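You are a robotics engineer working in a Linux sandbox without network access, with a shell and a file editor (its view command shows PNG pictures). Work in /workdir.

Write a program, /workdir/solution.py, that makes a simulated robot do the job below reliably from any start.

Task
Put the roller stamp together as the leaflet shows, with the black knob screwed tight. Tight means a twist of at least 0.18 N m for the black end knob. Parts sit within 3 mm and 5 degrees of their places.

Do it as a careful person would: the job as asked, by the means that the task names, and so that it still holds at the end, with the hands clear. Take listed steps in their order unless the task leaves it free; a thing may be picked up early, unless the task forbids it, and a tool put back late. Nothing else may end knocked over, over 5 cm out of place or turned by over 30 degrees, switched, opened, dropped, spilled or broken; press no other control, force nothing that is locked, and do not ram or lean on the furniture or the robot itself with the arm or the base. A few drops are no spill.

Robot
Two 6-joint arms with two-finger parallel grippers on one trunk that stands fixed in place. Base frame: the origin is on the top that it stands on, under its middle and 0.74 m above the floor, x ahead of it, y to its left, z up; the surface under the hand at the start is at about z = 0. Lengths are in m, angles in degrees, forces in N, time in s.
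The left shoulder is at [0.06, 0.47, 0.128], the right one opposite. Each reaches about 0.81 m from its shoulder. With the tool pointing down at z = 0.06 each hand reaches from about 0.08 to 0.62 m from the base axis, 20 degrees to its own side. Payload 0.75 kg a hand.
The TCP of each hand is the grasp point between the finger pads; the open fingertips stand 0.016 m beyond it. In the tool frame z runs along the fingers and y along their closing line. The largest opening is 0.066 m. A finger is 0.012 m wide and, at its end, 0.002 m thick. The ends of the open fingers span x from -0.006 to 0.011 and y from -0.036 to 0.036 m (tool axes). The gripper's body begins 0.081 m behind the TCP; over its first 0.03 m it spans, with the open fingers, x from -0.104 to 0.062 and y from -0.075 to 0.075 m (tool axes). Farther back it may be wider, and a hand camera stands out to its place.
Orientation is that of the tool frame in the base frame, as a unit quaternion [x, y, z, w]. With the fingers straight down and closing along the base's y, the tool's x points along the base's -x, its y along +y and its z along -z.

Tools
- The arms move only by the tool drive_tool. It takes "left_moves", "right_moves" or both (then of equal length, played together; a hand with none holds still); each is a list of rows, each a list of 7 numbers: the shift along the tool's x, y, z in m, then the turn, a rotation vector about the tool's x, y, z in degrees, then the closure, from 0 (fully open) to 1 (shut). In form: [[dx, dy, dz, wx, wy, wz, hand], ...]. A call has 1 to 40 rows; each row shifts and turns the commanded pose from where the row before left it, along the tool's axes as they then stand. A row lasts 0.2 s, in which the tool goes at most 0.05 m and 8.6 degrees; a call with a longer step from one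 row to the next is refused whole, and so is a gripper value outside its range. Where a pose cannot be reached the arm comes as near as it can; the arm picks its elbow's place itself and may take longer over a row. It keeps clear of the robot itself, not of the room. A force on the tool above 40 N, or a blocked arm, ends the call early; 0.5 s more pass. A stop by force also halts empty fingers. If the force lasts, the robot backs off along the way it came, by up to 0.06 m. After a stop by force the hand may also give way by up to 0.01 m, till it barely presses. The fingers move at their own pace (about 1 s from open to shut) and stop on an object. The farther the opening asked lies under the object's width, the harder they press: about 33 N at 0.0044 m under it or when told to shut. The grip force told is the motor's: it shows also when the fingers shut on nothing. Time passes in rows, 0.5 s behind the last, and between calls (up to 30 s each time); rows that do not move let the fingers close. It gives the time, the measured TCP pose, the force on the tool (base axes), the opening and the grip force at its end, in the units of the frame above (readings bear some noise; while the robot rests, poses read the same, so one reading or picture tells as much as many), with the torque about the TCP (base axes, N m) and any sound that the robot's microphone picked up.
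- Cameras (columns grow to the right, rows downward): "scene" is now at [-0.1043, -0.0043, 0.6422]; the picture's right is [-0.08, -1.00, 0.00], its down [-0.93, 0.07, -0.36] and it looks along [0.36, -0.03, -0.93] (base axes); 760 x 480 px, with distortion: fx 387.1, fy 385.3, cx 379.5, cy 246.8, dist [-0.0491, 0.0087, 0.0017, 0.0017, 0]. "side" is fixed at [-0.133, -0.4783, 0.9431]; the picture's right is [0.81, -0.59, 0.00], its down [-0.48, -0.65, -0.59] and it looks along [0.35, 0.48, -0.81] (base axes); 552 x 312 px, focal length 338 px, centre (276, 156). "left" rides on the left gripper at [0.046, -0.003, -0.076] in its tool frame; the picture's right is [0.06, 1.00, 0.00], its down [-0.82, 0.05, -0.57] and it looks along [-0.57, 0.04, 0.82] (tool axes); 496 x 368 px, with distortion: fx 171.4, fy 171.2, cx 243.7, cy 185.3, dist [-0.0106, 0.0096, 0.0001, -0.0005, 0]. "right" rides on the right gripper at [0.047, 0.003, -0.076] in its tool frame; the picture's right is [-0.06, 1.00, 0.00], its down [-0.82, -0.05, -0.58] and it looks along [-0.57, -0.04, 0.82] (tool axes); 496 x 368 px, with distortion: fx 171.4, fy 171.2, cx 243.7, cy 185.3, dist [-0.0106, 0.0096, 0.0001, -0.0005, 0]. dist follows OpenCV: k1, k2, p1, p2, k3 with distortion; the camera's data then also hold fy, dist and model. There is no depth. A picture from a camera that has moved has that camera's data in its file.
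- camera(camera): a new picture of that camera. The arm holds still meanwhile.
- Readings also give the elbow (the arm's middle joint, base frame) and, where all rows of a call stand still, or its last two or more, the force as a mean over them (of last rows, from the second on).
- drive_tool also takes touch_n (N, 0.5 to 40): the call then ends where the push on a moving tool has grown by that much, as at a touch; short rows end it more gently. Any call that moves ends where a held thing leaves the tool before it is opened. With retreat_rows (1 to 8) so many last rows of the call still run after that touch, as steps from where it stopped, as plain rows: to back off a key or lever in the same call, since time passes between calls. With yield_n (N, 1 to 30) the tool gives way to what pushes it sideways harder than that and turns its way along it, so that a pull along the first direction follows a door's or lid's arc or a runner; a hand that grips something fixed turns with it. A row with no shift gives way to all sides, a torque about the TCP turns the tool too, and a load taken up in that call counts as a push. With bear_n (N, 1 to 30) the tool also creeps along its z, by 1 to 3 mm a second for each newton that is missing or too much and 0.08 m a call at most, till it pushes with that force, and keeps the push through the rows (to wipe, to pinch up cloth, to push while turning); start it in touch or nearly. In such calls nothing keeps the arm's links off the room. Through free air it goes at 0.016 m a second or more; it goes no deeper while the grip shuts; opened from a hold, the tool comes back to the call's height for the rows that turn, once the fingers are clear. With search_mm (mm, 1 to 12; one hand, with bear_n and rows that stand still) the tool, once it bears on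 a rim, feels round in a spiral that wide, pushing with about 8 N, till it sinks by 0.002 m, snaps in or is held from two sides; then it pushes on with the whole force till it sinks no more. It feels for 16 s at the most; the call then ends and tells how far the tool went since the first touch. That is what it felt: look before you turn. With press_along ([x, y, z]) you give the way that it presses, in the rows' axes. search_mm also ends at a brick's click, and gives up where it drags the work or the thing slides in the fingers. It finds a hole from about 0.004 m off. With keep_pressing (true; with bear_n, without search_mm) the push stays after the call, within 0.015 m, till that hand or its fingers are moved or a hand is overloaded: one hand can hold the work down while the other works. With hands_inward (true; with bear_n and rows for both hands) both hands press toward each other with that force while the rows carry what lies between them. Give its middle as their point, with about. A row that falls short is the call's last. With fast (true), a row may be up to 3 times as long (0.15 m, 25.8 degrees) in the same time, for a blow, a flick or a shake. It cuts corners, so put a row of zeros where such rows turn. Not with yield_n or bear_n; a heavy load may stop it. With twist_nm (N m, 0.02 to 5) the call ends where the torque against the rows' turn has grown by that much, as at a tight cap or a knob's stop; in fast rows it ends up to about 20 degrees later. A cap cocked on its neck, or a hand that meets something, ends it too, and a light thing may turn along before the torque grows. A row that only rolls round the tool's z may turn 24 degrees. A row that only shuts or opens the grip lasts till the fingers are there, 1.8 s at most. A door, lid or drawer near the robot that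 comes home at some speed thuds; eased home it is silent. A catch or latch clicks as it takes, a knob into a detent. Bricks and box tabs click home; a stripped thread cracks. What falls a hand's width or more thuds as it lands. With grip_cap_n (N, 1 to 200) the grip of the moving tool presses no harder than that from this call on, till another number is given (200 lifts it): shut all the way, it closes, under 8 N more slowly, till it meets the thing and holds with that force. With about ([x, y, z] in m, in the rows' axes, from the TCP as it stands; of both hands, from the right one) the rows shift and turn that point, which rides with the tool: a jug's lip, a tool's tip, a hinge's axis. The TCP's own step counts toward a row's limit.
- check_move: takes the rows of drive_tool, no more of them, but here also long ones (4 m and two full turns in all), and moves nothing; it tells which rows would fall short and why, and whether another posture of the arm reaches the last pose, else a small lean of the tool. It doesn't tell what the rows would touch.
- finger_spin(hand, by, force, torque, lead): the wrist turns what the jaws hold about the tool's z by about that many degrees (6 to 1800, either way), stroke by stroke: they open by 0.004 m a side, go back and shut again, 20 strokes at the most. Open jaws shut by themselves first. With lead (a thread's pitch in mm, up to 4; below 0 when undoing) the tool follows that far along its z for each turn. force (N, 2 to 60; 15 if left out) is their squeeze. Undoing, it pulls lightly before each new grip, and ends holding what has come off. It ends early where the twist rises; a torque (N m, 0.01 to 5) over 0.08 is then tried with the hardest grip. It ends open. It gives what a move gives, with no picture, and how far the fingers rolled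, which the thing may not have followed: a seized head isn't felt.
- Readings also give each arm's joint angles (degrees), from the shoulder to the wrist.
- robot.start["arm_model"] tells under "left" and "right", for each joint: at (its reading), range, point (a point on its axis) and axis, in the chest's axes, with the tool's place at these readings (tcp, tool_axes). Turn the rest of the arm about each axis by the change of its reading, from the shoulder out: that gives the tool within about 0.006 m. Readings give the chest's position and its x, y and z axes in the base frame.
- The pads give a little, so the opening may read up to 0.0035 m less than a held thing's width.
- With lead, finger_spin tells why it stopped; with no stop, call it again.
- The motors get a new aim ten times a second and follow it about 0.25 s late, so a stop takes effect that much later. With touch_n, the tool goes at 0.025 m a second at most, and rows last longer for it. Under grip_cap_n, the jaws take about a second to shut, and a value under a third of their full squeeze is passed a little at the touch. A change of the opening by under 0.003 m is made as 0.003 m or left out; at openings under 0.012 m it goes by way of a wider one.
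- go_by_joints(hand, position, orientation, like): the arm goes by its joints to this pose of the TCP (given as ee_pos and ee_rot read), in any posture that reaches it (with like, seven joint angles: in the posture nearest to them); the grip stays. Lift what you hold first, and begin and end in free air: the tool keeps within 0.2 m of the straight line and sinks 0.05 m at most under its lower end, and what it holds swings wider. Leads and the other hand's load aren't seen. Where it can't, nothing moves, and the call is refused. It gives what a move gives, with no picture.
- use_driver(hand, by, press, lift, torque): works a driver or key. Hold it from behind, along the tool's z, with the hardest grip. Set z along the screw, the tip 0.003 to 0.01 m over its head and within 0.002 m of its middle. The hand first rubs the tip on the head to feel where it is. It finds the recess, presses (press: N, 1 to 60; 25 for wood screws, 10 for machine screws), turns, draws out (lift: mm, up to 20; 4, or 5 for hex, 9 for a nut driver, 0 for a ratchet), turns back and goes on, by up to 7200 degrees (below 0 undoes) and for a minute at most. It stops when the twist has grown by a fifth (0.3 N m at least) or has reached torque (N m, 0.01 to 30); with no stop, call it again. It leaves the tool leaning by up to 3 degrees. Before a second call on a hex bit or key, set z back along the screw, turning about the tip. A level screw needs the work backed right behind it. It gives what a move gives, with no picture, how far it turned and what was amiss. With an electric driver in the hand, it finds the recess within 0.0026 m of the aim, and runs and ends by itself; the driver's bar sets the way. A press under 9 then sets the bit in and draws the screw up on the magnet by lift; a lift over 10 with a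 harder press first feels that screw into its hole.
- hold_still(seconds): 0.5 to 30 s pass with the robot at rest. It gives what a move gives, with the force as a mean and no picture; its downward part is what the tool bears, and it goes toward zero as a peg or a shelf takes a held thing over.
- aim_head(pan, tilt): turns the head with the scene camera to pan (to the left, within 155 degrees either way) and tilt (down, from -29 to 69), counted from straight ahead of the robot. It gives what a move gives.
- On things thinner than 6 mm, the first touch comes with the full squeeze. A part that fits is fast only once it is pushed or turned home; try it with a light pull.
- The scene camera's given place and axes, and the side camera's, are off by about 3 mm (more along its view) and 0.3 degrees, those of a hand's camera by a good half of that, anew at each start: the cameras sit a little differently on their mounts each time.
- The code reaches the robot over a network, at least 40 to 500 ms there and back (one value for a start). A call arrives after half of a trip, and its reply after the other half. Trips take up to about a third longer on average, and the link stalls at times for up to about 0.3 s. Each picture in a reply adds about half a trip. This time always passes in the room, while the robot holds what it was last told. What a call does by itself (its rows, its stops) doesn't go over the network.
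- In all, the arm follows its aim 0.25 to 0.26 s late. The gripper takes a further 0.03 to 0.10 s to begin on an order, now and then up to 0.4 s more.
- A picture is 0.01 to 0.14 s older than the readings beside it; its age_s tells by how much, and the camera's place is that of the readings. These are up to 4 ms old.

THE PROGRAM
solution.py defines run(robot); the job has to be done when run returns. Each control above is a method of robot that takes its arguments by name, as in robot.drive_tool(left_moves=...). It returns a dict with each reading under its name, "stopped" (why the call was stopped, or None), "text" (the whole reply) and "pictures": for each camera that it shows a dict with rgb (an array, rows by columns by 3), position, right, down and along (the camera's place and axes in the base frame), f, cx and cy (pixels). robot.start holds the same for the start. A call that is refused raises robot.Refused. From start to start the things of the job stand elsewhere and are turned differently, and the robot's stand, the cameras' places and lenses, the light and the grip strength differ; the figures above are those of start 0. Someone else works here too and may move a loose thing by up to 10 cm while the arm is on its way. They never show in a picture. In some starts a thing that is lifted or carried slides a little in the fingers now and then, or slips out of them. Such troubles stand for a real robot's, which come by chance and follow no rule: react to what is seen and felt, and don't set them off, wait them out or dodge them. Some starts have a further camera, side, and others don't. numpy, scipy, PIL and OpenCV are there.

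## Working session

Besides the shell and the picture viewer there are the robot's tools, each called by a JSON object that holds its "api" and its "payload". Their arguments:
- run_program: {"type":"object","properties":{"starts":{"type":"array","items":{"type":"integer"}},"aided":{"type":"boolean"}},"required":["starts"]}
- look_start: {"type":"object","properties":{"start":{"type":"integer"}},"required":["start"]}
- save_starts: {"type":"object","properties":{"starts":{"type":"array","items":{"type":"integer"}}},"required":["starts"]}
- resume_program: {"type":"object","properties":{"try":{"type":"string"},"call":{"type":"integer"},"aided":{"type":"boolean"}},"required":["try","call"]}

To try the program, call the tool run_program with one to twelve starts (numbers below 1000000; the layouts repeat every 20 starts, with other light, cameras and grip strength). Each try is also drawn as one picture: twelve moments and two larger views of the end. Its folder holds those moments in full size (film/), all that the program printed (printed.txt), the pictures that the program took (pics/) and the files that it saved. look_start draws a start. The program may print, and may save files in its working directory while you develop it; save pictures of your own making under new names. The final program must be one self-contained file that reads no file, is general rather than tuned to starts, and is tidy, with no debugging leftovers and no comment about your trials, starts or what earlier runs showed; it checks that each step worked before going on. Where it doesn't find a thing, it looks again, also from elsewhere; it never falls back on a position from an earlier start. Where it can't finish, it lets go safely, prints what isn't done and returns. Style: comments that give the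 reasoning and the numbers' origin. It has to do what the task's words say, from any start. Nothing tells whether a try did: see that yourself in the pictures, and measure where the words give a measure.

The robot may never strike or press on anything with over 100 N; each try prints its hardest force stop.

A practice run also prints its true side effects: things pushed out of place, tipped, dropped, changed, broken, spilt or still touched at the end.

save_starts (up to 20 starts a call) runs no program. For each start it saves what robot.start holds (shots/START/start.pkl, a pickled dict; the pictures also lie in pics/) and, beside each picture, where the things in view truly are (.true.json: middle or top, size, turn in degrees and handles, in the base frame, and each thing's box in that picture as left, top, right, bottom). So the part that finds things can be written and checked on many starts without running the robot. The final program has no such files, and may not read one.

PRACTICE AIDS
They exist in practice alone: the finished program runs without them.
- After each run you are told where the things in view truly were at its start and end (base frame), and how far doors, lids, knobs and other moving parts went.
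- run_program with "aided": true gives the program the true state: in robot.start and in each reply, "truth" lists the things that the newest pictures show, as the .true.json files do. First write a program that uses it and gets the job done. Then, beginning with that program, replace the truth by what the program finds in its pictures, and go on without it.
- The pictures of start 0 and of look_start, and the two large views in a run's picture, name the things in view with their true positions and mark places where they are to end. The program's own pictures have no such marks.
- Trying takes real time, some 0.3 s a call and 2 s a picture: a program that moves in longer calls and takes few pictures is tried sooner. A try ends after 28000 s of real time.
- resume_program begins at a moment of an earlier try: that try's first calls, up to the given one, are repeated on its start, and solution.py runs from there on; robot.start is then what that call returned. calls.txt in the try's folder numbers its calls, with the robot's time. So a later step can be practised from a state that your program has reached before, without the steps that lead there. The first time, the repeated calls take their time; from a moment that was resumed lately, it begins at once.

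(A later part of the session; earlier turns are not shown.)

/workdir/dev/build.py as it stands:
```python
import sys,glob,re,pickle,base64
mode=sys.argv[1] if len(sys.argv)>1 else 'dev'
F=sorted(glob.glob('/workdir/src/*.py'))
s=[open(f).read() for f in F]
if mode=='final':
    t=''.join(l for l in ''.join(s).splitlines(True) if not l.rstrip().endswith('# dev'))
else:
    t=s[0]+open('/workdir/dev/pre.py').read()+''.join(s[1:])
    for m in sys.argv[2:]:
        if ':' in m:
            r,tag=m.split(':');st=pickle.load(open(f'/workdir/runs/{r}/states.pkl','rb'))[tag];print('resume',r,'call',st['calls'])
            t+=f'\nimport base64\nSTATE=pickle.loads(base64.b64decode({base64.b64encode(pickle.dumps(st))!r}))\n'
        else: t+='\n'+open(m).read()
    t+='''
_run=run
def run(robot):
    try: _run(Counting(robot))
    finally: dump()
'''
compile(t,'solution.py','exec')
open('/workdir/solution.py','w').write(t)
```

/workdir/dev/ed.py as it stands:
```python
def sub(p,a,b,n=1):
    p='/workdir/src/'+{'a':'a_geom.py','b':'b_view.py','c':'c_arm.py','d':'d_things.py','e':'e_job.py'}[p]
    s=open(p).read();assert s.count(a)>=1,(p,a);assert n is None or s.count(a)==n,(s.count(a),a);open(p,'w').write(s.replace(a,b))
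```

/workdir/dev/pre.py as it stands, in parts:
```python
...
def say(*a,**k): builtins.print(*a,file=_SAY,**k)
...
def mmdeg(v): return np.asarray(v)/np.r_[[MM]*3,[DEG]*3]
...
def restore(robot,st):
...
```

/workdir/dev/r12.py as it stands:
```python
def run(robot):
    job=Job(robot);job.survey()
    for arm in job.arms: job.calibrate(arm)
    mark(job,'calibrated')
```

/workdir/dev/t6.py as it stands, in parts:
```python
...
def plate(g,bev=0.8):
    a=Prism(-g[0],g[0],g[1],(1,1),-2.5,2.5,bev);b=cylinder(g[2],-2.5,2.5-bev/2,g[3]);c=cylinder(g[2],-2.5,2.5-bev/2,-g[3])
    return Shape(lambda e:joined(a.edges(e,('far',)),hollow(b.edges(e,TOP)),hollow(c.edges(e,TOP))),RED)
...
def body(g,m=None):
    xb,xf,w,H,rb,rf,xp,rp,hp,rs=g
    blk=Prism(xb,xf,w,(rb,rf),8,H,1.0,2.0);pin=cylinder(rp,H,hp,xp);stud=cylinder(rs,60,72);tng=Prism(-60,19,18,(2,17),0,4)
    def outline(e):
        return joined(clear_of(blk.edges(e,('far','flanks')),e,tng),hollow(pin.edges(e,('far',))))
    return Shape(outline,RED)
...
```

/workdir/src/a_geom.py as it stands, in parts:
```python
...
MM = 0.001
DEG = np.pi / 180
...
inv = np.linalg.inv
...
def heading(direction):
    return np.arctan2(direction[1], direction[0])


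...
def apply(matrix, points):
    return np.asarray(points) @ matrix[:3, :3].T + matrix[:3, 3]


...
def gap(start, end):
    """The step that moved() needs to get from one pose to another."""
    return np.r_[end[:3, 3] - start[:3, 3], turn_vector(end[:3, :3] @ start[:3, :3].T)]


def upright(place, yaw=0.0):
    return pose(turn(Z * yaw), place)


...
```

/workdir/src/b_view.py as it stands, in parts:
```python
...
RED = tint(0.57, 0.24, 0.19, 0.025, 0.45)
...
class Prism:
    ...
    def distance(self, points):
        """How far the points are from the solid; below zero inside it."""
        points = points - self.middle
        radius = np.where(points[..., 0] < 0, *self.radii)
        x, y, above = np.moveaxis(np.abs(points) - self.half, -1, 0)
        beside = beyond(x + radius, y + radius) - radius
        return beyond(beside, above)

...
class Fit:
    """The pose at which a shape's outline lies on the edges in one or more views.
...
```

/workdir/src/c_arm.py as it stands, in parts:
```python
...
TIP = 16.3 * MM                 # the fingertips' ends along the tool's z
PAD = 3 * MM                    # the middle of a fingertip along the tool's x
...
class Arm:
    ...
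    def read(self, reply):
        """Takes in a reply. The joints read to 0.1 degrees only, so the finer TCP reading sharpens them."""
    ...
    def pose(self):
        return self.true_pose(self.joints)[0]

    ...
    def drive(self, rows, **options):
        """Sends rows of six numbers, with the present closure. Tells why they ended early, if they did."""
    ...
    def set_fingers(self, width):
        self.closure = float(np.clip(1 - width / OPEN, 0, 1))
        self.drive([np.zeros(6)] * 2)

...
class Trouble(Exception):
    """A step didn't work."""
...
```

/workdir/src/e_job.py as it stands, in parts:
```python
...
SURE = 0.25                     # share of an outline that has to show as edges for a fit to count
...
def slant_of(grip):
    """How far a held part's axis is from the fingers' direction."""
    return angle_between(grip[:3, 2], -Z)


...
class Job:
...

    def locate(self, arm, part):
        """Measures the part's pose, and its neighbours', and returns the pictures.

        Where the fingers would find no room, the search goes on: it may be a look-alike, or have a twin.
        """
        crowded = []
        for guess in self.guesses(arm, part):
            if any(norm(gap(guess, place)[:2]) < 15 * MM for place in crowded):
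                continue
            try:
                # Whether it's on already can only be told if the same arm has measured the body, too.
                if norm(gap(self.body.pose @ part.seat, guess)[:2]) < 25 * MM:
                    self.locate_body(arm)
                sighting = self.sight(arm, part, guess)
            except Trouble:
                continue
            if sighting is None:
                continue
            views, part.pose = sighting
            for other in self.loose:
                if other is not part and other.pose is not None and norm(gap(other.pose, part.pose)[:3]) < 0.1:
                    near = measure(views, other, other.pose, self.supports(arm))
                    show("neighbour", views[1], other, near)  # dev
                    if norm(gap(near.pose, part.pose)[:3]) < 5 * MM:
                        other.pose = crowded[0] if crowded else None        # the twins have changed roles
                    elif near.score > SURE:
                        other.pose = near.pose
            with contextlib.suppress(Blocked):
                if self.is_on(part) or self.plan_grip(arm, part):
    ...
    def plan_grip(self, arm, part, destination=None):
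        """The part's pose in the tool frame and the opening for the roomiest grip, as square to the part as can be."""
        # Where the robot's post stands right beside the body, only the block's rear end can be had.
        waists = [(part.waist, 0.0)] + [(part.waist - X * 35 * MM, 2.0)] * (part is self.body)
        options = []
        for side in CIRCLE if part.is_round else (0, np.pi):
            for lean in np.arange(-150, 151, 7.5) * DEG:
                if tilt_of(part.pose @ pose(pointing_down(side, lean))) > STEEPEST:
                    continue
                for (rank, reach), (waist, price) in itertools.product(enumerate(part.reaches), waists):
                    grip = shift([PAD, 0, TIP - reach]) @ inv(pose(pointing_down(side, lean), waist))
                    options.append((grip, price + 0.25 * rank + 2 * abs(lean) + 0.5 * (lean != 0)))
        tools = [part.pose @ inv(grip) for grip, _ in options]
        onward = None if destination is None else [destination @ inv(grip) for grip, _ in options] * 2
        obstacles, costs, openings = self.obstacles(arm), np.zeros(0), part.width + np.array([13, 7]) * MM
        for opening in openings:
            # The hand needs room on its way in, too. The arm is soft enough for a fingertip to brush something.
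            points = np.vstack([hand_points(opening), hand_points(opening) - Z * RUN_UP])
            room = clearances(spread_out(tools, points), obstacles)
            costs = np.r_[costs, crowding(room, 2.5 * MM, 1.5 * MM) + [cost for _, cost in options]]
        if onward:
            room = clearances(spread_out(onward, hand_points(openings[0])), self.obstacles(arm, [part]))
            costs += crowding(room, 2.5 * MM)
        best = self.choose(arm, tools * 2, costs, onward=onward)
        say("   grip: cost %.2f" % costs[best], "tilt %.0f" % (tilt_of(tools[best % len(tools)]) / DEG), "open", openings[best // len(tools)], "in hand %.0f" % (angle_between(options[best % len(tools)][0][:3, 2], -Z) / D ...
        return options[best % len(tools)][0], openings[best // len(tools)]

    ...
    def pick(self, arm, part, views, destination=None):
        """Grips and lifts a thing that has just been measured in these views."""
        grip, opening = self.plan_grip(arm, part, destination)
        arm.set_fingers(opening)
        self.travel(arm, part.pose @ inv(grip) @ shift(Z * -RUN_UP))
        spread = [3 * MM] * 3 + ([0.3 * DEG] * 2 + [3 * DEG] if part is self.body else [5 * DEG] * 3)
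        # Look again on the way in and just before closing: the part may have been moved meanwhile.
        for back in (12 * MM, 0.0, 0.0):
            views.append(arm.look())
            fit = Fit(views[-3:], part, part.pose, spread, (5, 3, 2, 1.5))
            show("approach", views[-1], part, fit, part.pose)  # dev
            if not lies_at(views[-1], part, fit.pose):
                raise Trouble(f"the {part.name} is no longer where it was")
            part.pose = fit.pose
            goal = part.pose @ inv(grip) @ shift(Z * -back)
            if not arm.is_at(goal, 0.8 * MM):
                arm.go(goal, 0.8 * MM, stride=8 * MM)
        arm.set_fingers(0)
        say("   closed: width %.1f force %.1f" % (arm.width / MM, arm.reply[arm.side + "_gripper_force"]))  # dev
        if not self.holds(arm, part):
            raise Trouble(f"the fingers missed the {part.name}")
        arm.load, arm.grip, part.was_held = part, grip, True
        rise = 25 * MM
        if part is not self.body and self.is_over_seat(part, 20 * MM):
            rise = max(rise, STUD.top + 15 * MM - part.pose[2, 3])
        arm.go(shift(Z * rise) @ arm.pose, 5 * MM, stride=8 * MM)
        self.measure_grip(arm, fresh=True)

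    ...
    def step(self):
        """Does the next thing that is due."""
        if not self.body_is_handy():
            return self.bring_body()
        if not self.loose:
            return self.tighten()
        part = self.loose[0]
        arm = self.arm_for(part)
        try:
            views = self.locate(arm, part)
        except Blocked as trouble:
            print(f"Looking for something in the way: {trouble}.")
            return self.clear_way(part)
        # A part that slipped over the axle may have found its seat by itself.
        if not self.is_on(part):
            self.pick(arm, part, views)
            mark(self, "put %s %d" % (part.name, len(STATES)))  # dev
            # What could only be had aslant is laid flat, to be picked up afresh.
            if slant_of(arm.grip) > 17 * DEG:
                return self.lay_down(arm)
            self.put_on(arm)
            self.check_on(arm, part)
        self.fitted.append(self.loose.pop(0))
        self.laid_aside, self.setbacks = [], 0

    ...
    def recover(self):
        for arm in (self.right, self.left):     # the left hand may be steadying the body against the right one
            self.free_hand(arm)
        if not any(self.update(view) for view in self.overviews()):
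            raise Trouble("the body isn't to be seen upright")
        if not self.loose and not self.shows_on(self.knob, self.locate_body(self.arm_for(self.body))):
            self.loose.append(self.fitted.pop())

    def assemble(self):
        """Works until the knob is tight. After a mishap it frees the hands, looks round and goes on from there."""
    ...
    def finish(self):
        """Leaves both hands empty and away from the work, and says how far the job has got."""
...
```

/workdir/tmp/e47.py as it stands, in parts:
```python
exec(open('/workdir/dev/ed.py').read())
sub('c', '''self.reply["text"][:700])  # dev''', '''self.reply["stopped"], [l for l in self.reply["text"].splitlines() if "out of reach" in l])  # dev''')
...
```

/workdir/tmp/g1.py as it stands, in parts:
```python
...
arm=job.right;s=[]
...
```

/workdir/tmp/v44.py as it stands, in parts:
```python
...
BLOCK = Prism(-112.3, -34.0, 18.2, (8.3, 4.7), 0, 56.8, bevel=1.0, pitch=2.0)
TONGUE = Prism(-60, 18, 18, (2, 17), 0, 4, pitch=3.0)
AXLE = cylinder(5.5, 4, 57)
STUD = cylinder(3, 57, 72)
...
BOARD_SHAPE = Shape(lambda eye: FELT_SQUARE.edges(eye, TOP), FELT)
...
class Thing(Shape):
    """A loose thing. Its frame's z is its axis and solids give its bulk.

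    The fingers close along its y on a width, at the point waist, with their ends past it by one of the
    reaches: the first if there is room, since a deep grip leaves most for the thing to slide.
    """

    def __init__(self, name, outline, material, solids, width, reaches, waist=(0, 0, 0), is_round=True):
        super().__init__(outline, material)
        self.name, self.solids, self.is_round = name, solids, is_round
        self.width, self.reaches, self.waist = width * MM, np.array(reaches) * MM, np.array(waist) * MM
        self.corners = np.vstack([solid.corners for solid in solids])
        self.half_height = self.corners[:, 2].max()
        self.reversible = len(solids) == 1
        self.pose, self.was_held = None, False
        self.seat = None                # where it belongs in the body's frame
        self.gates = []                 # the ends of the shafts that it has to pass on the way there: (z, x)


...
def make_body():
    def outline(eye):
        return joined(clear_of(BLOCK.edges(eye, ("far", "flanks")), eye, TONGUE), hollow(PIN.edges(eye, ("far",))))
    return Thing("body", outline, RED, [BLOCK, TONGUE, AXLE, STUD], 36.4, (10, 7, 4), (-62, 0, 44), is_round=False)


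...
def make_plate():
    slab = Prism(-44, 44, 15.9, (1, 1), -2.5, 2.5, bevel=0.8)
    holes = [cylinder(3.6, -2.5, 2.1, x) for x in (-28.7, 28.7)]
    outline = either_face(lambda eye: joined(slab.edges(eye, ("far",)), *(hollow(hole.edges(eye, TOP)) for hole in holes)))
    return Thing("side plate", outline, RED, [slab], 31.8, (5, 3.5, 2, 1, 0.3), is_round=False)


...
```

```bash
cd /workdir && mkdir -p tmp/src_057 && cp src/*.py tmp/src_057/ && python - <<'EOF'
exec(open('/workdir/dev/ed.py').read())
# A: grips beside the waist
sub('d','''        self.reversible = len(solids) == 1
''','''        self.reversible = len(solids) == 1
        self.waists = [(self.waist, 0.0)] + [(self.waist + X * x * MM, price) for x, price in asides]
''')
sub('d','''    reaches: the first if there is room, since a deep grip leaves most for the thing to slide.
    """

    def __init__(self, name, outline, material, solids, width, reaches, waist=(0, 0, 0), is_round=True):
''','''    reaches: the first if there is room, since a deep grip leaves most for the thing to slide.
    A long thing can also be had beside its waist, at one of the asides: how far along x, and at what cost.
    """

    def __init__(self, name, outline, material, solids, width, reaches, waist=(0, 0, 0), asides=()):
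''')
sub('d','''self.name, self.solids, self.is_round = name, solids, is_round''','''self.name, self.solids, self.is_round = name, solids, not asides''')
sub('d','''    return Thing("body", outline, RED, [BLOCK, TONGUE, AXLE, STUD], 36.4, (10, 7, 4), (-62, 0, 44), is_round=False)
''','''    # Where the robot's post stands right beside it, only the block's rear end can be had.
    return Thing("body", outline, RED, [BLOCK, TONGUE, AXLE, STUD], 36.4, (10, 7, 4), (-62, 0, 44), [(-35, 2.0)])
''')
sub('d','''    return Thing("side plate", outline, RED, [slab], 31.8, (5, 3.5, 2, 1, 0.3), is_round=False)
''','''    # If it has fallen between the ribs, they may be in the way at its middle.
    return Thing("side plate", outline, RED, [slab], 31.8, (5, 3.5, 2, 1, 0.3), asides=[(-14, 0.7), (14, 0.7)])
''')
sub('e','''        # Where the robot's post stands right beside the body, only the block's rear end can be had.
        waists = [(part.waist, 0.0)] + [(part.waist - X * 35 * MM, 2.0)] * (part is self.body)
''','')
sub('e','itertools.product(enumerate(part.reaches), waists)','itertools.product(enumerate(part.reaches), part.waists)')
sub('e','''            # What could only be had aslant is laid flat, to be picked up afresh.
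            if slant_of(arm.grip) > 17 * DEG:
''','''            # What could only be had aslant or off its middle is laid flat, to be picked up afresh.
            if slant_of(arm.grip) > 17 * DEG or abs(apply(arm.grip, part.waist)[0] - PAD) > 8 * MM:
''')
# B: don't close on nothing
sub('e','''        arm.set_fingers(0)
        say("   closed:''','''        # If a fingertip has landed on something, closing would only drag that along.
        between = apply(inv(part.pose) @ arm.pose, np.linspace([PAD, 0, 0], [PAD, 0, TIP], 17))
        say("   depth %.1f" % (min(solid.distance(between).min() for solid in part.solids) / MM), gap(goal, arm.pose)[:3] / MM)  # dev
        if all(solid.distance(between).min() > 0 for solid in part.solids):
            raise Trouble(f"the fingers don't get down beside the {part.name}")
        arm.set_fingers(0)
        say("   closed:''')
# C: the board may have been nudged
sub('e','''    def locate(self, arm, part):
''','''    def measure_board(self, arm, views):
        """Moves the arm's own board to where these pictures clearly show it. A grip close to its ribs can nudge it."""
        index = self.arms.index(arm)
        kept, found = (Fit(views, BOARD_SHAPE, arm.boards[index], [spread, spread, MM, 0.3 * DEG, 0.3 * DEG, swing], searches)
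                       for spread, swing, searches in ((MM, 0.3 * DEG, (2, 1.5)), (8 * MM, 2 * DEG, (16, 12, 8, 5, 3, 2, 1.5))))
        say("   board kept %.2f found %.2f" % (kept.score, found.score), found.count, mmdeg(gap(arm.boards[index], found.pose)))  # dev
        if found.score > max(SURE, kept.score + 0.1):
            arm.boards[index] = upright(found.pose[:3, 3] * [1, 1, 0], heading(found.pose[:3, 0]))

    def locate(self, arm, part):
''')
sub('e','''            views, part.pose = sighting
''','''            views, part.pose = sighting
            self.measure_board(arm, views)
''')
EOF
grep -n "is_round" src/*.py; sed -n '/^class Fit/,/^def /p' src/b_view.py; cat dev/pre.py
```

```text
src/d_things.py:44:        self.name, self.solids, self.is_round = name, solids, not asides
src/d_things.py:232:    rim, yaws = part.solids[0].corners, np.zeros(1) if part.is_round else np.arange(0, 180, 7.5) * DEG
src/d_things.py:274:    tilts = [(0, 1), (25, 6), (55, 6), (90, 8), (180, 1)] if part.is_round else [(0, 1), (18, 6)]
src/d_things.py:283:    if part.is_round:
src/e_job.py:373:        for side in CIRCLE if part.is_round else (0, np.pi):
src/e_job.py:500:        costs += [cost + 10 * norm(place[:2, 3] - board[:2, 3]) * (1 if part.is_round else 2) for place, cost in options]
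src/e_job.py:593:        if not part.is_round:
src/e_job.py:606:        sides = np.add.outer([0, 180], [0, 12, -12, 24, -24] if part.is_round else [0]).ravel() * DEG
class Fit:
    """The pose at which a shape's outline lies on the edges in one or more views.

    prior is the expected pose and spread its uncertainty (x, y, z, and turns about them). The last view
    is the reference; each earlier one may slide by about a pixel, the error left in its camera's pose.
    """

    def __init__(self, views, shape, prior, spread, reaches=(8, 5, 3, 2, 1.5), start=None):
        self.pose = prior if start is None else start
        extras = np.zeros((len(views), 3))
        # Per view: the slide, and a blur's outward push on all edges (pixels).
        stiffness = np.tile([1 / 1.0, 1 / 1.0, 1 / 0.2], (len(views), 1))
        stiffness[-1, :2] = 1e3
        stiffness = np.r_[1 / np.asarray(spread), stiffness.ravel()]
        for reach in reaches:
            self.matches = [match_edges(view, shape, self.pose, reach, extra[:2]) for view, extra in zip(views, extras)]
            rows = []
            for i, (points, across, way, offsets, strength) in enumerate(self.matches):
                own = np.zeros((len(points), len(views), 3))
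                own[:, i] = np.c_[way, np.ones(len(points))]
                rows.append(np.c_[across, np.cross(points - self.pose[:3, 3], across),
                                  own.reshape(len(points), extras.size), offsets - extras[i, 2], strength])
            rows = np.vstack(rows)
            slopes, offsets, strength = rows[:, :-2], rows[:, -2], rows[:, -1]
            state = np.r_[gap(prior, self.pose), extras.ravel()]
            step = np.zeros(len(state))
            for scale in reach * np.array([0.7, 0.5, 0.35, 0.25, 0.25]):
                # Neighbouring points err together, so each counts as good to twice the scale only.
                weights = strength / (1 + ((offsets - slopes @ step) / scale) ** 2) ** 2 / (2 * scale) ** 2
                normal = slopes.T @ (slopes * weights[:, None]) + np.diag(stiffness ** 2)
                step = np.linalg.solve(normal, slopes.T @ (weights * offsets) - stiffness ** 2 * state)
            self.pose = moved(self.pose, step)
            extras += step[6:].reshape(-1, 3)
        self.count = len(offsets)
        self.extras = extras  # dev
        self.score = np.sum(strength * np.exp(-0.5 * ((offsets - slopes @ step) / 0.5) ** 2)) / max(self.count, 30)
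        self.spread = np.sqrt(np.diag(inv(normal))[:6])  # dev


class Shape:
    """What a thing looks like: its outline as seen from an eye in its own frame, and its material.

    An edge counts half if its colour changes by the contrast per pixel. The knob shows faintly on the dark felt.
    The material is sampled inset pixels inside the edge: a soft lens smears the wood's colour far into the pale-toned felt.
    """

    def __init__(self, outline, material, in_hand=False):
        self.outline, self.material, self.in_hand = outline, material, in_hand
        self.contrast = 0.03 if material is GLOSSY_BLACK else 0.08
        self.inset = 3 if material is FELT else 2
import pickle, time, os
LOG=[];DEBUG={'truth':{},'n':0,'ims':[],'rec':[]}
np.set_printoptions(precision=2, suppress=True, linewidth=200)
import builtins,io
_SAY=io.StringIO()
def say(*a,**k): builtins.print(*a,file=_SAY,**k)
def print(*a,**k):
    say(*a,**k);builtins.print(*a,**k)
def mmdeg(v): return np.asarray(v)/np.r_[[MM]*3,[DEG]*3]
def note_truth(reply):
    DEBUG['n']+=1
    T={}
    for t in reply.get('truth',[]) or []: T.setdefault(t['name'],[]).append(t)
    DEBUG['truth'].update(T)
def note_sound(reply):
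    for l in (reply.get('text') or '').splitlines():
        if any(w in l.lower() for w in('sound','heard','crack','thud','click','microphone')): print('   SOUND',reply.get('time'),l[:200])
def overlay(view,shape,T,size=70,k=3,centre=None,text=None):
    P,a=shape.outline(apply(inv(T),view.eye)); px=view.pixels(apply(T,P))
    c=np.round((px.min(0)+px.max(0))/2 if centre is None else centre).astype(int)
    im=np.clip(view.rgb*200,0,255).astype(np.uint8)[:,:,::-1]
    M=np.array([[k,0,k*(size-c[0])],[0,k,k*(size-c[1])]],float)
    im=cv2.warpAffine(im,M,(int(2*size*k),int(2*size*k)),flags=cv2.INTER_CUBIC)
    for p,s in zip(px,view.shows(px)|shape.in_hand):
        cv2.circle(im,tuple(np.clip(np.round((p*k+M[:,2])*16),-1e6,1e6).astype(int).tolist()),12,(255,60,0) if s else (0,0,255),-1,cv2.LINE_AA,4)
    if text: cv2.putText(im,text,(3,14),0,0.42,(255,0,255),1)
    return im
def show(tag,view,shape,fit,before=None,extra=None):
    name=getattr(shape,'name','');i=len(DEBUG['ims']);T=fit.pose
    o=f'  [{i}] {tag} {name} score {fit.score:.2f} n {fit.count} at {T[:3,3]/MM} tilt {angle_between(T[:3,2],Z)/DEG:.1f}'
    key=[k for k in DEBUG['truth'] if name and k.endswith(name.split()[-1]) and (not name.endswith('wheel') or k.startswith(name[:4]))]
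    if key:
        def c(t): return np.array(t['centre']) if name!='body' else np.r_[t['centre'][:2],0]+0.047*turn(Z*t['yaw']*DEG)@X
        t=min(DEBUG['truth'][key[0]],key=lambda t:norm(T[:3,3]-c(t)))
        o+=f" | err {(T[:3,3]-c(t))/MM} true tilt {t.get('tilt',0)}"
        if name in('body','side plate'): o+=f" yaw err {wrapped(2*(heading(T[:3,0])-t['yaw']*DEG))/2/DEG:.1f}"
    if before is not None: o+=f' | moved {mmdeg(gap(before,T))}'
    if extra is not None: o+=f' | {np.round(extra,2)}'
    say(o)
    big=name=='body' or name=='side plate' or np.ptp(view.pixels(apply(T,shape.outline(apply(inv(T),view.eye))[0])),axis=0).max()>100
    DEBUG['ims'].append(overlay(view,shape,T,*((120,1.25) if big else (60,2.5)),text=f'{i} {tag} {name} {fit.score:.2f}'))
    if KEEP:
        d=dict(view.__dict__);d['rgb']=cv2.imencode('.jpg',np.clip(view.rgb*160+0.5,0,255).astype(np.uint8),[1,98,cv2.IMWRITE_JPEG_SAMPLING_FACTOR,cv2.IMWRITE_JPEG_SAMPLING_FACTOR_444])[1];d['covered']=cv2.imencode('.png',view.covered)[1];DEBUG['rec'].append((i,tag,name,d,T,before))
KEEP=False
def dump():
    open('say.txt','w').write(_SAY.getvalue())
    ims=DEBUG['ims']
    for p in range(0,len(ims),24):
        part=ims[p:p+24];M=np.zeros((300*((len(part)+5)//6),1800,3),np.uint8)
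        for k,im in enumerate(part): M[k//6*300:k//6*300+300,k%6*300:k%6*300+300]=im
        cv2.imwrite(f'fits{p//24}.jpg',M,[1,90])
    pickle.dump((LOG,DEBUG['rec']),open('log.pkl','wb'))
    if 'job' in DEBUG: mark(DEBUG['job'],'end')
    pickle.dump(STATES,open('states.pkl','wb'))
STATES={};CALLS=[0]
class Counting:
    def __init__(s,r): s._r=r
    def __getattr__(s,k):
        v=getattr(s._r,k)
        if k in('start','Refused'): return v
        def f(**a):
            CALLS[0]+=1;return v(**a)
        return f
def things(job): return [job.body]+job.fitted+job.loose
def mark(job,tag):
    DEBUG['job']=job
    st=dict(calls=CALLS[0],arms=[{k:(v.name if k=='load' and v else v) for k,v in a.__dict__.items() if k not in('robot','reply')} for a in job.arms],
            poses={t.name:t.pose for t in things(job)},loose=[t.name for t in job.loose],fitted=[t.name for t in job.fitted],
            rest={k:getattr(job,k) for k in('boards','ribs','leaflet','twist','workplace','screwed')},held=[t.name for t in things(job) if t.was_held],aside=[t.name for t in job.laid_aside])
    STATES[tag]=copy.deepcopy(st);say('#### mark',tag,'call',CALLS[0],'time',max(a.reply['time'] for a in job.arms))
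def restore(robot,st):
    init=Arm.__init__
    Arm.__init__=lambda s,r,side: s.__dict__.update(robot=r,reply={'time':0})
    job=Job(robot);Arm.__init__=init
    T={t.name:t for t in things(job)}
    for a,d in zip(job.arms,st['arms']):
        a.declined=[];a.__dict__.update(d);a.load=T.get(a.load)
    for n,p in st['poses'].items(): T[n].pose=p
    job.loose=[T[n] for n in st['loose']];job.fitted=[T[n] for n in st['fitted']]
    for n in st.get('held',[]): T[n].was_held=True
    job.laid_aside=[T[n] for n in st.get('aside',[])]
    job.__dict__.update(st['rest']);CALLS[0]=st['calls'];DEBUG['job']=job
    return job
```

```bash
cd /workdir && python - <<'EOF'
exec(open('/workdir/dev/ed.py').read())
sub('d','''    A long thing can also be had beside its waist, at one of the asides: how far along x, and at what cost.
''','''    A thing is round unless it has asides: other places along its x where it can be had, each with a cost.
''')
sub('e','''        index = self.arms.index(arm)
        kept, found = (Fit(views, BOARD_SHAPE, arm.boards[index], [spread, spread, MM, 0.3 * DEG, 0.3 * DEG, swing], searches)
                       for spread, swing, searches in ((MM, 0.3 * DEG, (2, 1.5)), (8 * MM, 2 * DEG, (16, 12, 8, 5, 3, 2, 1.5))))
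''','''        index = self.arms.index(arm)
        kept = Fit(views, BOARD_SHAPE, arm.boards[index], [MM] * 3 + [0.3 * DEG] * 3, (2, 1.5))
        found = Fit(views, BOARD_SHAPE, arm.boards[index], [8 * MM, 8 * MM, MM, 0.3 * DEG, 0.3 * DEG, 2 * DEG],
                    (16, 12, 8, 5, 3, 2, 1.5))
''')
EOF
python dev/build.py final && cp solution.py tmp/cand.py && python tmp/unused.py; awk 'length>125' solution.py; python tmp/g1.py tmp/cand.py; sed -n 365,396p runs/058_start21315/calls.txt | tr '\n' ';'; ls runs/058_start21315/pics | tr '\n' ' ' | cut -c1-3500; cp tmp/final_057.py solution.py
```

```text
unused def run
undefined []
plate 0.6270793399734272 [73.3 -4.8  9.9] 0.8420177521884563
board 0.62 50 [-0.4  0.6 -0.8 -0.1  0.2 -0.2]
board 0.58 83 [-0.6  0.4 -0.4  0.2  0.5 -0.1]
grip [17.  0. 16.] open 38.8 slant 0.0
width 38.8 [  9.5 271.4   0.5   1.7   2.5]
width 37.0 [  9.5 271.4   0.5   1.8   3.1]
width 35.3 [  9.5 271.4   0.5   2.3   3.8]
width 33.6 [  9.5 271.4   0.5   2.9   4.5]
width 31.8 [  9.5 271.4   0.5   3.6   5.3]
410 tool vs goal [  26.1   22.9   47.    -0.6   -1.  -126.5]
412 tool vs goal [ 7.4  0.1 35.6 -2.5 13.9  8.4]
415 tool vs goal [14.7  0.9 27.2  0.1  0.1  0.3]
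417 tool vs goal [14.4  1.  12.5  0.3 -0.5  0. ]
419 tool vs goal [13.8  1.1  6.1  0.4 -0.7  0. ]
365 503.7 s drive_tool;366 510.8 s drive_tool;367 511.9 s aim_head;368 512.0 s camera;369 516.2 s drive_tool;370 517.3 s drive_tool;371 517.4 s camera;372 523.5 s drive_tool;373 523.7 s camera;374 525.4 s drive_tool;375 526.7 s drive_tool;376 526.8 s camera;377 527.9 s drive_tool;378 528.0 s camera;379 529.2 s drive_tool;380 529.3 s camera;381 530.3 s drive_tool;382 531.7 s drive_tool;383 532.7 s drive_tool;384 534.4 s drive_tool;385 535.6 s drive_tool;386 536.6 s drive_tool;387 537.7 s drive_tool;388 543.2 s drive_tool;389 544.3 s aim_head;390 544.5 s camera;391 550.7 s drive_tool;392 551.8 s drive_tool;393 551.9 s camera;394 559.5 s drive_tool;395 559.6 s camera;396 561.3 s drive_tool;000_left.json 000_left.png 000_right.json 000_right.png 000_scene.json 000_scene.png 000_side.json 000_side.png 004_scene.json 004_scene.png 006_left.json 006_left.png 009_left.json 009_left.png 011_left.json 011_left.png 014_left.json 014_left.png 016_left.json 016_left.png 019_left.json 019_left.png 022_left.json 022_left.png 025_left.json 025_left.png 027_left.json 027_left.png 031_right.json 031_right.png 034_right.json 034_right.png 036_right.json 036_right.png 039_right.json 039_right.png 041_right.json 041_right.png 044_right.json 044_right.png 047_right.json 047_right.png 050_right.json 050_right.png 052_right.json 052_right.png 056_left.json 056_left.png 060_scene.json 060_scene.png 062_left.json 062_left.png 068_left.json 068_left.png 071_left.json 071_left.png 074_left.json 074_left.png 078_left.json 078_left.png 080_left.json 080_left.png 087_left.json 087_left.png 091_left.json 091_left.png 094_left.json 094_left.png 097_left.json 097_left.png 100_left.json 100_left.png 103_left.json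 103_left.png 109_left.json 109_left.png 114_left.json 114_left.png 119_left.json 119_left.png 128_left.json 128_left.png 130_left.json 130_left.png 137_left.json 137_left.png 146_left.json 146_left.png 151_right.json 151_right.png 154_right.json 154_right.png 157_right.json 157_right.png 160_right.json 160_right.png 162_right.json 162_right.png 166_right.json 166_right.png 170_right.json 170_right.png 173_right.json 173_right.png 176_right.json 176_right.png 178_right.json 178_right.png 185_right.json 185_right.png 191_right.json 191_right.png 197_left.json 197_left.png 199_left.json 199_left.png 203_left.json 203_left.png 205_left.json 205_left.png 214_scene.json 214_scene.png 217_left.json 217_left.png 219_left.json 219_left.png 222_left.json 222_left.png 226_left.json 226_left.png 229_left.json 229_left.png 232_left.json 232_left.png 236_left.json 236_left.png 242_left.json 242_left.png 247_left.json 247_left.png 249_left.json 249_left.png 257_left.json 257_left.png 264_left.json 264_left.png 269_right.json 269_right.png 276_right.json 276_right.png 279_right.json 279_right.png 281_right.json 281_right.png 283_right.json 283_right.png 286_right.json 286_right.png 291_right.json 291_right.png 294_right.json 294_right.png 298_right.json 298_right.png 300_right.json 300_right.png 308_right.json 308_right.png 314_right.json 314_right.png 319_left.json 319_left.png 321_left.json 321_left.png 325_left.json 325_left.png 328_left.json 328_left.png 330_left.json 330_left.png 333_left.json 333_left.png 338_left.json 338_left.png 345_left.json 345_left.png 353_left.json 353_left.png 355_left.json 355_left.png 360_left.json 360_left.png 366_left.json 366_left.png 370_left.json 370_left.png 376_right.json 376_right.png 380_right.json 380_right.png 387_right.json 387_right.png 390_right.json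 390_right.png 393_right.json 393_right.png 397_right.json 397_right.png 407_scene.json 407_scene.png 410_right.json 410_right.png 412_right.json 412_right.png 415_right.json 415_right.png 417_right.json 417_right.png 419_right.json 419_right.png 430_scene.json 430_scene.png 433_right.json 433_right.png 435_right.json 435_right.png 439_right.json 439_right.png 442_right.json 442_right.png 444_right.json 444_right.png 454_scene.json 454_scene.png 457_right.json 457_right.png 459_right.json 459_right.png 463_right.json 463_right.png 465_right.json 465_right.png 467_right.json 467_right.png 478_scene.json 478_scene.png 481_right.json 481_right.png 483_right.json 483_right
```

```bash
cd /workdir && cat > dev/r13.py <<'EOF'
KEEP=True
def run(robot):
    job=restore(robot,STATE)
    for arm in job.arms:
        arm.drive([np.zeros(6)]*2);arm.command=arm.joints+arm.trail[:,0]
    job.fitted,job.loose=job.loose[:5],job.loose[5:]
    job.plate.was_held=True
    job.recover()
    job.workplace=job.body.pose
    job.assemble();job.finish()
EOF
python dev/build.py dev dev/r12.py
```

```text
(no output)
```

{"api": "run_program", "payload": {"starts": [21315]}}

```text
start 21315: the program ran to its end; ended at 93 s after 44 calls; force stops 0; side effects: none; picture: runs/060_start21315/film.png
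truly, at the start (base frame, m): roller stamp body middle [0.236, 0.054, 0.036], turned 51.0 degrees; teal dot wheel middle [0.282, 0.215, 0.015], turned 77.0 degrees; white spacer middle [0.132, -0.156, 0.013], turned -121.0 degrees; yellow star wheel middle [0.183, 0.381, 0.015], turned -79.0 degrees; white spacer middle [0.195, -0.203, 0.013], turned -140.0 degrees; pink heart wheel middle [0.136, 0.284, 0.015], turned -21.0 degrees; side plate middle [0.313, -0.175, 0.016], turned -12.0 degrees; black end knob middle [0.203, -0.11, 0.017], turned 64.0 degrees; spacer board middle [0.231, -0.15, 0.009], turned -60.0 degrees; roller stamp leaflet middle [0.472, -0.087, 0.133], turned -90.0 degrees; wheel board middle [0.222, 0.308, 0.005], turned -96.0 degrees
truly, at the end (base frame, m): roller stamp body middle [0.31, 0.061, 0.036], turned 54.0 degrees; teal dot wheel middle [0.282, 0.215, 0.015], turned 77.0 degrees; white spacer middle [0.132, -0.156, 0.013], turned -121.0 degrees; yellow star wheel middle [0.183, 0.381, 0.015], turned -79.0 degrees; white spacer middle [0.195, -0.203, 0.013], turned -140.0 degrees; pink heart wheel middle [0.136, 0.284, 0.015], turned -21.0 degrees; side plate middle [0.313, -0.175, 0.016], turned -12.0 degrees; black end knob middle [0.203, -0.11, 0.017], turned 64.0 degrees; wheel board middle [0.222, 0.308, 0.005], turned -96.0 degrees; spacer board middle [0.231, -0.15, 0.009], turned -60.0 degrees; roller stamp leaflet middle [0.472, -0.087, 0.133], turned -90.0 degrees
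```

```bash
cd /workdir && python dev/build.py dev "060_start21315:calibrated" dev/r13.py
```

```text
resume 060_start21315 call 44
```

{"api": "resume_program", "payload": {"try": "058_start21315", "call": 366}}

```text
start 21315: the program ran to its end; ended at 932 s after 300 calls; force stops 0; side effects: none; picture: runs/061_start21315/film.png
truly, at the start (base frame, m): roller stamp body middle [0.236, 0.054, 0.036], turned 51.0 degrees; teal dot wheel middle [0.282, 0.215, 0.015], turned 77.0 degrees; white spacer middle [0.132, -0.156, 0.013], turned -121.0 degrees; yellow star wheel middle [0.183, 0.381, 0.015], turned -79.0 degrees; white spacer middle [0.195, -0.203, 0.013], turned -140.0 degrees; pink heart wheel middle [0.136, 0.284, 0.015], turned -21.0 degrees; side plate middle [0.313, -0.175, 0.016], turned -12.0 degrees; black end knob middle [0.203, -0.11, 0.017], turned 64.0 degrees; spacer board middle [0.231, -0.15, 0.009], turned -60.0 degrees; roller stamp leaflet middle [0.472, -0.087, 0.133], turned -90.0 degrees; wheel board middle [0.222, 0.308, 0.005], turned -96.0 degrees
truly, at the end (base frame, m): roller stamp body middle [0.195, 0.038, 0.036], turned -98.0 degrees; teal dot wheel middle [0.188, -0.009, 0.01], turned 175.0 degrees; white spacer middle [0.188, -0.009, 0.04], turned -58.0 degrees; yellow star wheel middle [0.188, -0.009, 0.03], turned -103.0 degrees; white spacer middle [0.188, -0.009, 0.02], turned -125.0 degrees; pink heart wheel middle [0.188, -0.01, 0.05], turned -25.0 degrees; side plate middle [0.192, 0.019, 0.059], turned -98.0 degrees; black end knob middle [0.188, -0.009, 0.07], turned 76.0 degrees; wheel board middle [0.226, 0.308, 0.005], turned -95.0 degrees; spacer board middle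 [0.231, -0.15, 0.009], turned -61.0 degrees; roller stamp leaflet middle [0.472, -0.087, 0.133], turned -90.0 degrees
Mishap: the right hand was stopped: stopped in row 2 (right hand): the held thing left the tool; the commanded pose is now the measured one.
Done: the stamp is together, and the knob took 0.31 N m.
```

```bash
cd /workdir && cut -c1-210 runs/061_start21315/say.txt | head -120
```

```text
   find body 1.17 (array([196.23, -21.17]), np.float64(-96.0))
   find side plate [(0.93, [297.0, -125.0])]
   find knob [(0.84, [209.0, -118.0])]
#### mark step 0 call 50 time 515.5
   find side plate [(0.97, [300.0, -128.0])]
  [0] first side plate score 0.66 n 138 at [ 300.97 -127.03   10.12] tilt 0.8
  [1] second side plate score 0.62 n 313 at [ 300.5  -127.24    9.86] tilt 1.0
   board kept 0.58 found 0.58 150 [-0.63  0.38 -0.33  0.08  0.29 -0.03]
  [2] neighbour knob score 0.30 n 156 at [ 206.97 -118.68   21.68] tilt 166.9
   grip: cost 3.60 tilt 1 open 0.0388 in hand 0
   grip: cost 3.60 tilt 1 open 0.0388 in hand 0
  [3] approach side plate score 0.60 n 565 at [ 300.71 -127.37    9.84] tilt 0.8 | moved [ 0.21 -0.14 -0.02 -0.12 -0.26 -0.08]
  [4] approach side plate score 0.57 n 565 at [ 300.72 -127.29   10.35] tilt 0.3 | moved [ 0.01  0.08  0.51  0.16 -0.49  0.03]
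  [5] approach side plate score 0.53 n 585 at [ 300.75 -127.23   10.49] tilt 0.5 | moved [ 0.03  0.05  0.14 -0.3  -0.04 -0.03]
   depth -2.4 [ 0.06 -0.48  0.21]
   closed: width 31.0 force 26.4
  [6] held  score 0.47 n 195 at [16.88 -0.12 15.74] tilt 179.9 | moved [-0.12 -0.12 -0.26  0.07  0.09 -0.09]
#### mark put side plate 1 call 68 time 539.9
   SHORT right [  57.05   12.69   94.9     2.48   72.11 -128.21] [ 282.45 -129.49  114.24] 2 stopped in row 2 (right hand): the held thing left the tool; the commanded pose is now the measured one []
Mishap: the right hand was stopped: stopped in row 2 (right hand): the held thing left the tool; the commanded pose is now the measured one.
   find body 1.17 (array([196.23, -21.17]), np.float64(-96.0))
   find side plate [(0.95, [303.0, -118.0])]
   find knob [(0.88, [209.0, -118.0]), (0.41, [281.0, -95.0]), (0.4, [309.0, -146.0])]
#### mark step 2 call 76 time 553.1
   find side plate [(0.96, [306.0, -121.0])]
  [7] first side plate score 0.65 n 138 at [ 306.5  -119.58   10.16] tilt 1.3
  [8] second side plate score 0.63 n 306 at [ 305.94 -119.9     9.89] tilt 0.5
   board kept 0.56 found 0.57 116 [-0.47 -0.08 -0.46  0.04  0.28 -0.01]
  [9] neighbour knob score 0.21 n 102 at [ 207.79 -118.83   19.52] tilt 177.7
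   grip: cost 2.60 tilt 1 open 0.0388 in hand 0
   grip: cost 2.60 tilt 1 open 0.0388 in hand 0
  [10] approach side plate score 0.63 n 481 at [ 305.85 -119.6     9.81] tilt 0.2 | moved [-0.09  0.3  -0.09  0.26 -0.29 -0.04]
  [11] approach side plate score 0.61 n 518 at [ 305.68 -119.58   10.15] tilt 0.2 | moved [-0.16  0.02  0.35  0.16 -0.02 -0.  ]
  [12] approach side plate score 0.57 n 565 at [ 305.99 -119.5     9.96] tilt 0.5 | moved [ 0.3   0.08 -0.2  -0.12  0.36  0.13]
   depth -2.1 [ 0.5   0.32 -0.13]
   closed: width 31.0 force 28.1
  [13] held  score 0.50 n 175 at [ 2.17 -0.11 16.07] tilt 179.6 | moved [-0.83 -0.11  0.07  0.41  0.06 -0.1 ]
#### mark put side plate 3 call 93 time 576.9
  [14] held  score 0.60 n 175 at [ 2.14 -0.09 16.22] tilt 179.2 | moved [-0.02  0.02  0.15  0.21  0.45 -0.01]
  [15] body body score 0.55 n 48 at [193.94 -21.09  -0.1 ] tilt 0.0 | moved [-0.45 -0.93 -0.1   0.    0.   -0.57] | [0.66 0.29 0.9  0.2  0.2  0.41]
  [16] body body score 0.55 n 48 at [193.92 -21.09  -0.11] tilt 0.0 | moved [-0.02 -0.   -0.01 -0.    0.   -0.02] | [0.64 0.29 0.89 0.2  0.2  0.4 ]
  [17] held  score 0.47 n 175 at [ 2.29 -0.09 15.99] tilt 179.0 | moved [ 0.15  0.01 -0.22  0.36 -0.32 -0.05]
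   peck 0 gate 72.0 aside [-0.  0.] from [-0.  -0.2 74.5 -0.1  0.5] to [-0.5  0.1 65.3 -0.1  0.1] [0.1, 0.5, 2.6]
  [18] held  score 0.45 n 175 at [ 2.72  0.01 15.66] tilt 179.0 | moved [ 0.43  0.1  -0.33 -0.05 -0.51 -0.14]
   seen [-0.1 -0.1 65.2  0.4  0. ] 64.96339001559433
  [19] held  score 0.41 n 175 at [ 2.81  0.07 15.54] tilt 179.2 | moved [ 0.1   0.05 -0.12 -0.24 -0.13 -0.08]
   peck 0 gate 63.7 aside [-0.  0.] from [-0.3  0.5 67.  -0.1 -0.3] to [-0.6 -0.2 56.9 -0.  -0.1] [1.5, 5.8, 7.7]
  [20] held  score 0.30 n 195 at [ 2.39  0.13 14.05] tilt 173.0 | moved [-0.42  0.07 -1.49  0.45 -6.5  -0.1 ]
   seen [-1.1 -0.5 58.7  6.4 -0.7] 61.751730431169264
  [21] held  score 0.40 n 175 at [ 2.41  0.02 15.64] tilt 178.9 | moved [ 0.02 -0.11  1.6  -0.31  6.16  0.3 ]
   peck 1 gate 63.7 aside [-0.01 -0.45] from [ 0.1 -0.4 67.3 -0.  -0.3] to [-0.8 -0.6 56.8 -0.1 -0.1] [2.0, 5.3, 8.8]
  [22] held  score 0.31 n 195 at [ 1.38  0.25 15.96] tilt 176.3 | moved [-1.03  0.23  0.32 -0.15 -2.88 -1.31]
   seen [-1.8 -1.  56.5  2.8 -0. ] 57.84298506846858
  [23] body body score 0.67 n 76 at [193.96 -20.86   0.28] tilt 0.0 | moved [ 0.04  0.23  0.39  0.02 -0.01  0.09] | [0.57 0.8  0.79 0.2  0.2  0.39]
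  [24] seated side plate score 0.33 n 195 at [197.13   8.49  61.27] tilt 1.2 | moved [-0.74  1.04  1.48  1.16 -0.32  0.76]
#### mark step 4 call 120 time 605.2
   find knob [(0.93, [206.0, -118.0])]
  [25] first knob score 0.55 n 86 at [ 205.24 -118.43   18.56] tilt 2.5
  [26] second knob score 0.54 n 172 at [ 205.69 -117.85   17.96] tilt 2.0
   board kept 0.62 found 0.63 105 [-0.9   0.53 -0.35  0.09  0.2  -0.14]
   grip: cost 0.32 tilt 2 open 0.0388 in hand 0
   grip: cost 0.32 tilt 2 open 0.0388 in hand 0
  [27] approach knob score 0.54 n 258 at [ 205.98 -117.76   18.19] tilt 1.9 | moved [ 0.3   0.09  0.24  0.51 -0.81 -0.39]
  [28] approach knob score 0.58 n 258 at [ 206.44 -117.48   18.76] tilt 1.8 | moved [ 0.46  0.28  0.56  0.11 -0.56 -1.08]
  [29] approach knob score 0.56 n 258 at [ 206.44 -117.69   18.46] tilt 1.7 | moved [-0.01 -0.21 -0.29 -0.11  0.08 -0.13]
   depth -4.8 [-0.27  0.36  0.04]
   closed: width 24.5 force 27.3
   way up [0.52 0.46]
  [30] held  score 0.51 n 86 at [ 2.42 -0.09 11.96] tilt 178.6 | moved [-0.58 -0.09  0.26 -0.55 -1.24  0.05]
#### mark put knob 5 call 138 time 627.1
  [31] held  score 0.42 n 86 at [ 2.32 -0.08 12.14] tilt 179.4 | moved [-0.1   0.02  0.17  0.88  0.69  0.03]
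  [32] body body score 0.56 n 70 at [194.22 -21.27   0.29] tilt 0.0 | moved [ 0.26 -0.41  0.01 -0.01  0.02 -0.07] | [1.13 0.41 0.79 0.19 0.19 0.64]
  [33] body body score 0.56 n 70 at [194.22 -21.28   0.3 ] tilt 0.0 | moved [ 0.   -0.01  0.01  0.    0.   -0.  ] | [1.04 0.4  0.78 0.19 0.19 0.59]
  [34] held  score 0.53 n 86 at [ 2.2  -0.09 12.36] tilt 179.2 | moved [-0.12 -0.01  0.23  0.41  0.46  0.01]
   stud area 35   stud area 35   stud moved [-0.36  0.71  0.  ]
  [35] held  score 0.43 n 86 at [ 2.27 -0.07 11.85] tilt 178.7 | moved [ 0.07  0.02 -0.51 -0.   -1.   -0.01]
   felt [-25.7   1.1  62.1  -0.4   0.3] [1.5, 3.1, 11.9]
  [36] held  score 0.50 n 86 at [ 2.21 -0.11 11.97] tilt 178.6 | moved [-0.06 -0.04  0.12  0.42  0.34  0.  ]
   peck 0 gate 72.1 aside [-0.  0.] from [ 0.1  0.7 73.8  0.  -0.2] to [-0.5 -0.4 68.3  0.2 -0.2] [0.2, 0.6, 8.4]
  [37] held  score 0.53 n 86 at [ 2.87 -0.1  11.67] tilt 178.8 | moved [ 0.65  0.01 -0.3  -0.01  0.97  0.03]
   seen [-0.9  0.5 68.4  1.2 -0.6] 68.37257207800687
  [38] body body score 0.19 n 8 at [193.99 -20.59  -0.01] tilt 0.0 | moved [ 0.12 -0.02 -0.31 -0.01 -0.01  0.09] | [1.16 1.99 0.99 0.2  0.2  0.78]
  [39] body body score 0.56 n 60 at [193.85 -20.76   0.09] tilt 0.0 | moved [-0.01 -0.18 -0.21 -0.   -0.01 -0.3 ] | [1.81 0.79 0.95 0.2  0.19 1.07]
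  [40] body body score 0.56 n 60 at [193.84 -20.75   0.09] tilt 0.0 | moved [-0.01  0.01 -0.   -0.    0.   -0.01] | [1.45 0.69 0.91 0.2  0.19 0.86]
  [41] seated knob score 0.60 n 86 at [194.94 -20.44  75.42] tilt 0.3 | moved [ 1.1   0.32  5.34 -0.03 -0.33 -0.12]
#### mark step 6 call 168 time 661.2
  [42] body body score 0.43 n 133 at [193.54 -16.6   -0.2 ] tilt 0.0 | moved [-0.3   4.15 -0.28 -0.03 -0.04 -0.42] | [0.66 0.54 0.82 0.2  0.19 0.38]
  [43] body body score 0.44 n 130 at [193.12 -16.55  -0.11] tilt 0.0 | moved [-0.42  0.06  0.08  0.   -0.   -0.24] | [0.63 0.53 0.82 0.2  0.19 0.36]
  [44] body body score 0.32 n 135 at [193.09 -16.61   0.02] tilt 0.0 | moved [-0.03 -0.06  0.13  0.   -0.    0.37] | [0.52 0.38 0.7  0.19 0.19 0.31]
  [45] body body score 0.35 n 127 at [193.48 -17.26   0.25] tilt 0.0 | moved [ 0.39 -0.65  0.23  0.02  0.04  0.57] | [0.43 0.31 0.6  0.19 0.2  0.28]
  [46] knob knob score 0.65 n 86 at [194.23 -19.7   75.82] tilt 0.1 | moved [ 0.75 -2.45  0.4   0.03  0.14  0.01]
  [47] knob knob score 0.64 n 86 at [194.06 -19.93  76.24] tilt 0.2 | moved [-0.18 -0.23  0.42  0.03  0.17 -0.02]
   stroke 119 None [-0.18, -0.03, 0.19] [0.9, 3.3, 4.8] [193.31 -19.28  86.82] x -0.7
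  [48] knob knob score 0.63 n 86 at [192.77 -20.22  76.16] tilt 0.2 | moved [-0.52 -0.31  0.26  0.01  0.18 -0.02]
   stroke 119 None [-0.05, 0.12, 0.17] [1.6, 2.8, 0.1] [192.83 -19.86  89.08] x 0.2
  [49] knob knob score 0.63 n 86 at [192.24 -19.68  75.92] tilt 0.1 | moved [-0.61 -0.03  0.08 -0.02  0.11 -0.01]
   stroke 120 None [0.18, 0.06, 0.12] [-2.0, -4.5, -0.2] [191.9  -19.48  85.92] x -0.4
  [50] knob knob score 0.64 n 86 at [191.32 -20.45  75.74] tilt 0.2 | moved [-0.55 -0.6   0.15 -0.07  0.14 -0.01]
   stroke 119 None [0.07, -0.11, 0.13] [-0.4, -0.8, -0.6] [190.55 -18.96  88.98] x -0.3
  [51] knob knob score 0.62 n 84 at [190.27 -20.31  75.54] tilt 0.2 | moved [-0.3  -1.11  0.14  0.04  0.15 -0.01]
   stroke 120 None [-0.12, 0.23, 0.14] [-0.5, 0.8, 3.2] [190.72 -20.56  87.27] x 0.9
  [52] knob knob score 0.61 n 86 at [189.98 -20.43  75.19] tilt 0.2 | moved [-0.71 -0.8  -0.02  0.03  0.22 -0.01]
   stroke 120 None [0.1, 0.08, 0.13] [-0.4, -6.5, -0.2] [190.63 -18.97  85.46] x 0.4
  [53] knob knob score 0.61 n 84 at [190.38 -19.86  74.65] tilt 0.2 | moved [-0.26 -1.28 -0.22 -0.03  0.17  0.01]
   stroke 120 None [0.01, 0.13, 0.11] [2.0, 9.4, -0.5] [190.1  -19.45  86.88] x -0.6
  [54] knob knob score 0.61 n 86 at [189.4  -20.44  74.37] tilt 0.2 | moved [-0.72 -0.45  0.05  0.06  0.17 -0.03]
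   stroke 119 None [-0.11, 0.1, 0.16] [2.8, 8.6, 0.0] [190.23 -20.26  87.88] x 0.1
  [55] knob knob score 0.62 n 86 at [189.45 -20.49  74.17] tilt 0.3 | moved [-0.79 -0.39  0.13  0.06  0.28 -0.03]
   stroke 120 None [0.13, 0.06, 0.17] [-0.1, 0.9, 2.6] [189.8  -19.68  85.28] x -0.2
  [56] knob knob score 0.59 n 86 at [189.42 -20.42  73.93] tilt 0.2 | moved [-0.37 -0.59  0.09 -0.    0.17 -0.02]
   stroke 120 None [0.14, 0.05, 0.18] [2.1, 9.2, -1.2] [187.82 -20.18  86.15] x -1.0
  [57] knob knob score 0.61 n 86 at [189.44 -20.75  73.54] tilt 0.2 | moved [ 1.66  0.35 -0.06  0.06  0.19 -0.01]
   stroke 119 None [-0.15, 0.17, 0.16] [0.1, -3.0, 1.3] [190.64 -19.88  84.89] x -0.1
  [58] knob knob score 0.58 n 86 at [190.51 -20.56  73.37] tilt 0.1 | moved [-0.11 -0.61  0.17  0.05  0.13 -0.02]
   stroke 120 None [0.0, 0.11, 0.12] [2.8, 9.9, 0.1] [187.61 -19.7   86.16] x -1.1
  [59] knob knob score 0.61 n 86 at [188.73 -21.11  73.23] tilt 0.2 | moved [ 1.14 -0.46  0.19  0.16  0.18 -0.02]
   stroke 120 None [0.01, 0.07, 0.16] [-1.6, -3.6, 3.3] [189.39 -20.65  85.29] x 0.3
  [60] knob knob score 0.61 n 86 at [188.88 -20.83  72.6 ] tilt 0.3 | moved [-0.51 -0.54 -0.29  0.14  0.25 -0.01]
   stroke 119 None [-0.2, 0.24, 0.13] [2.0, 5.2, 0.0] [190.01 -20.65  86.52] x 1.0
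  [61] knob knob score 0.59 n 86 at [189.96 -20.14  72.13] tilt 0.2 | moved [-0.08 -0.52 -0.14  0.04  0.16 -0.02]
```

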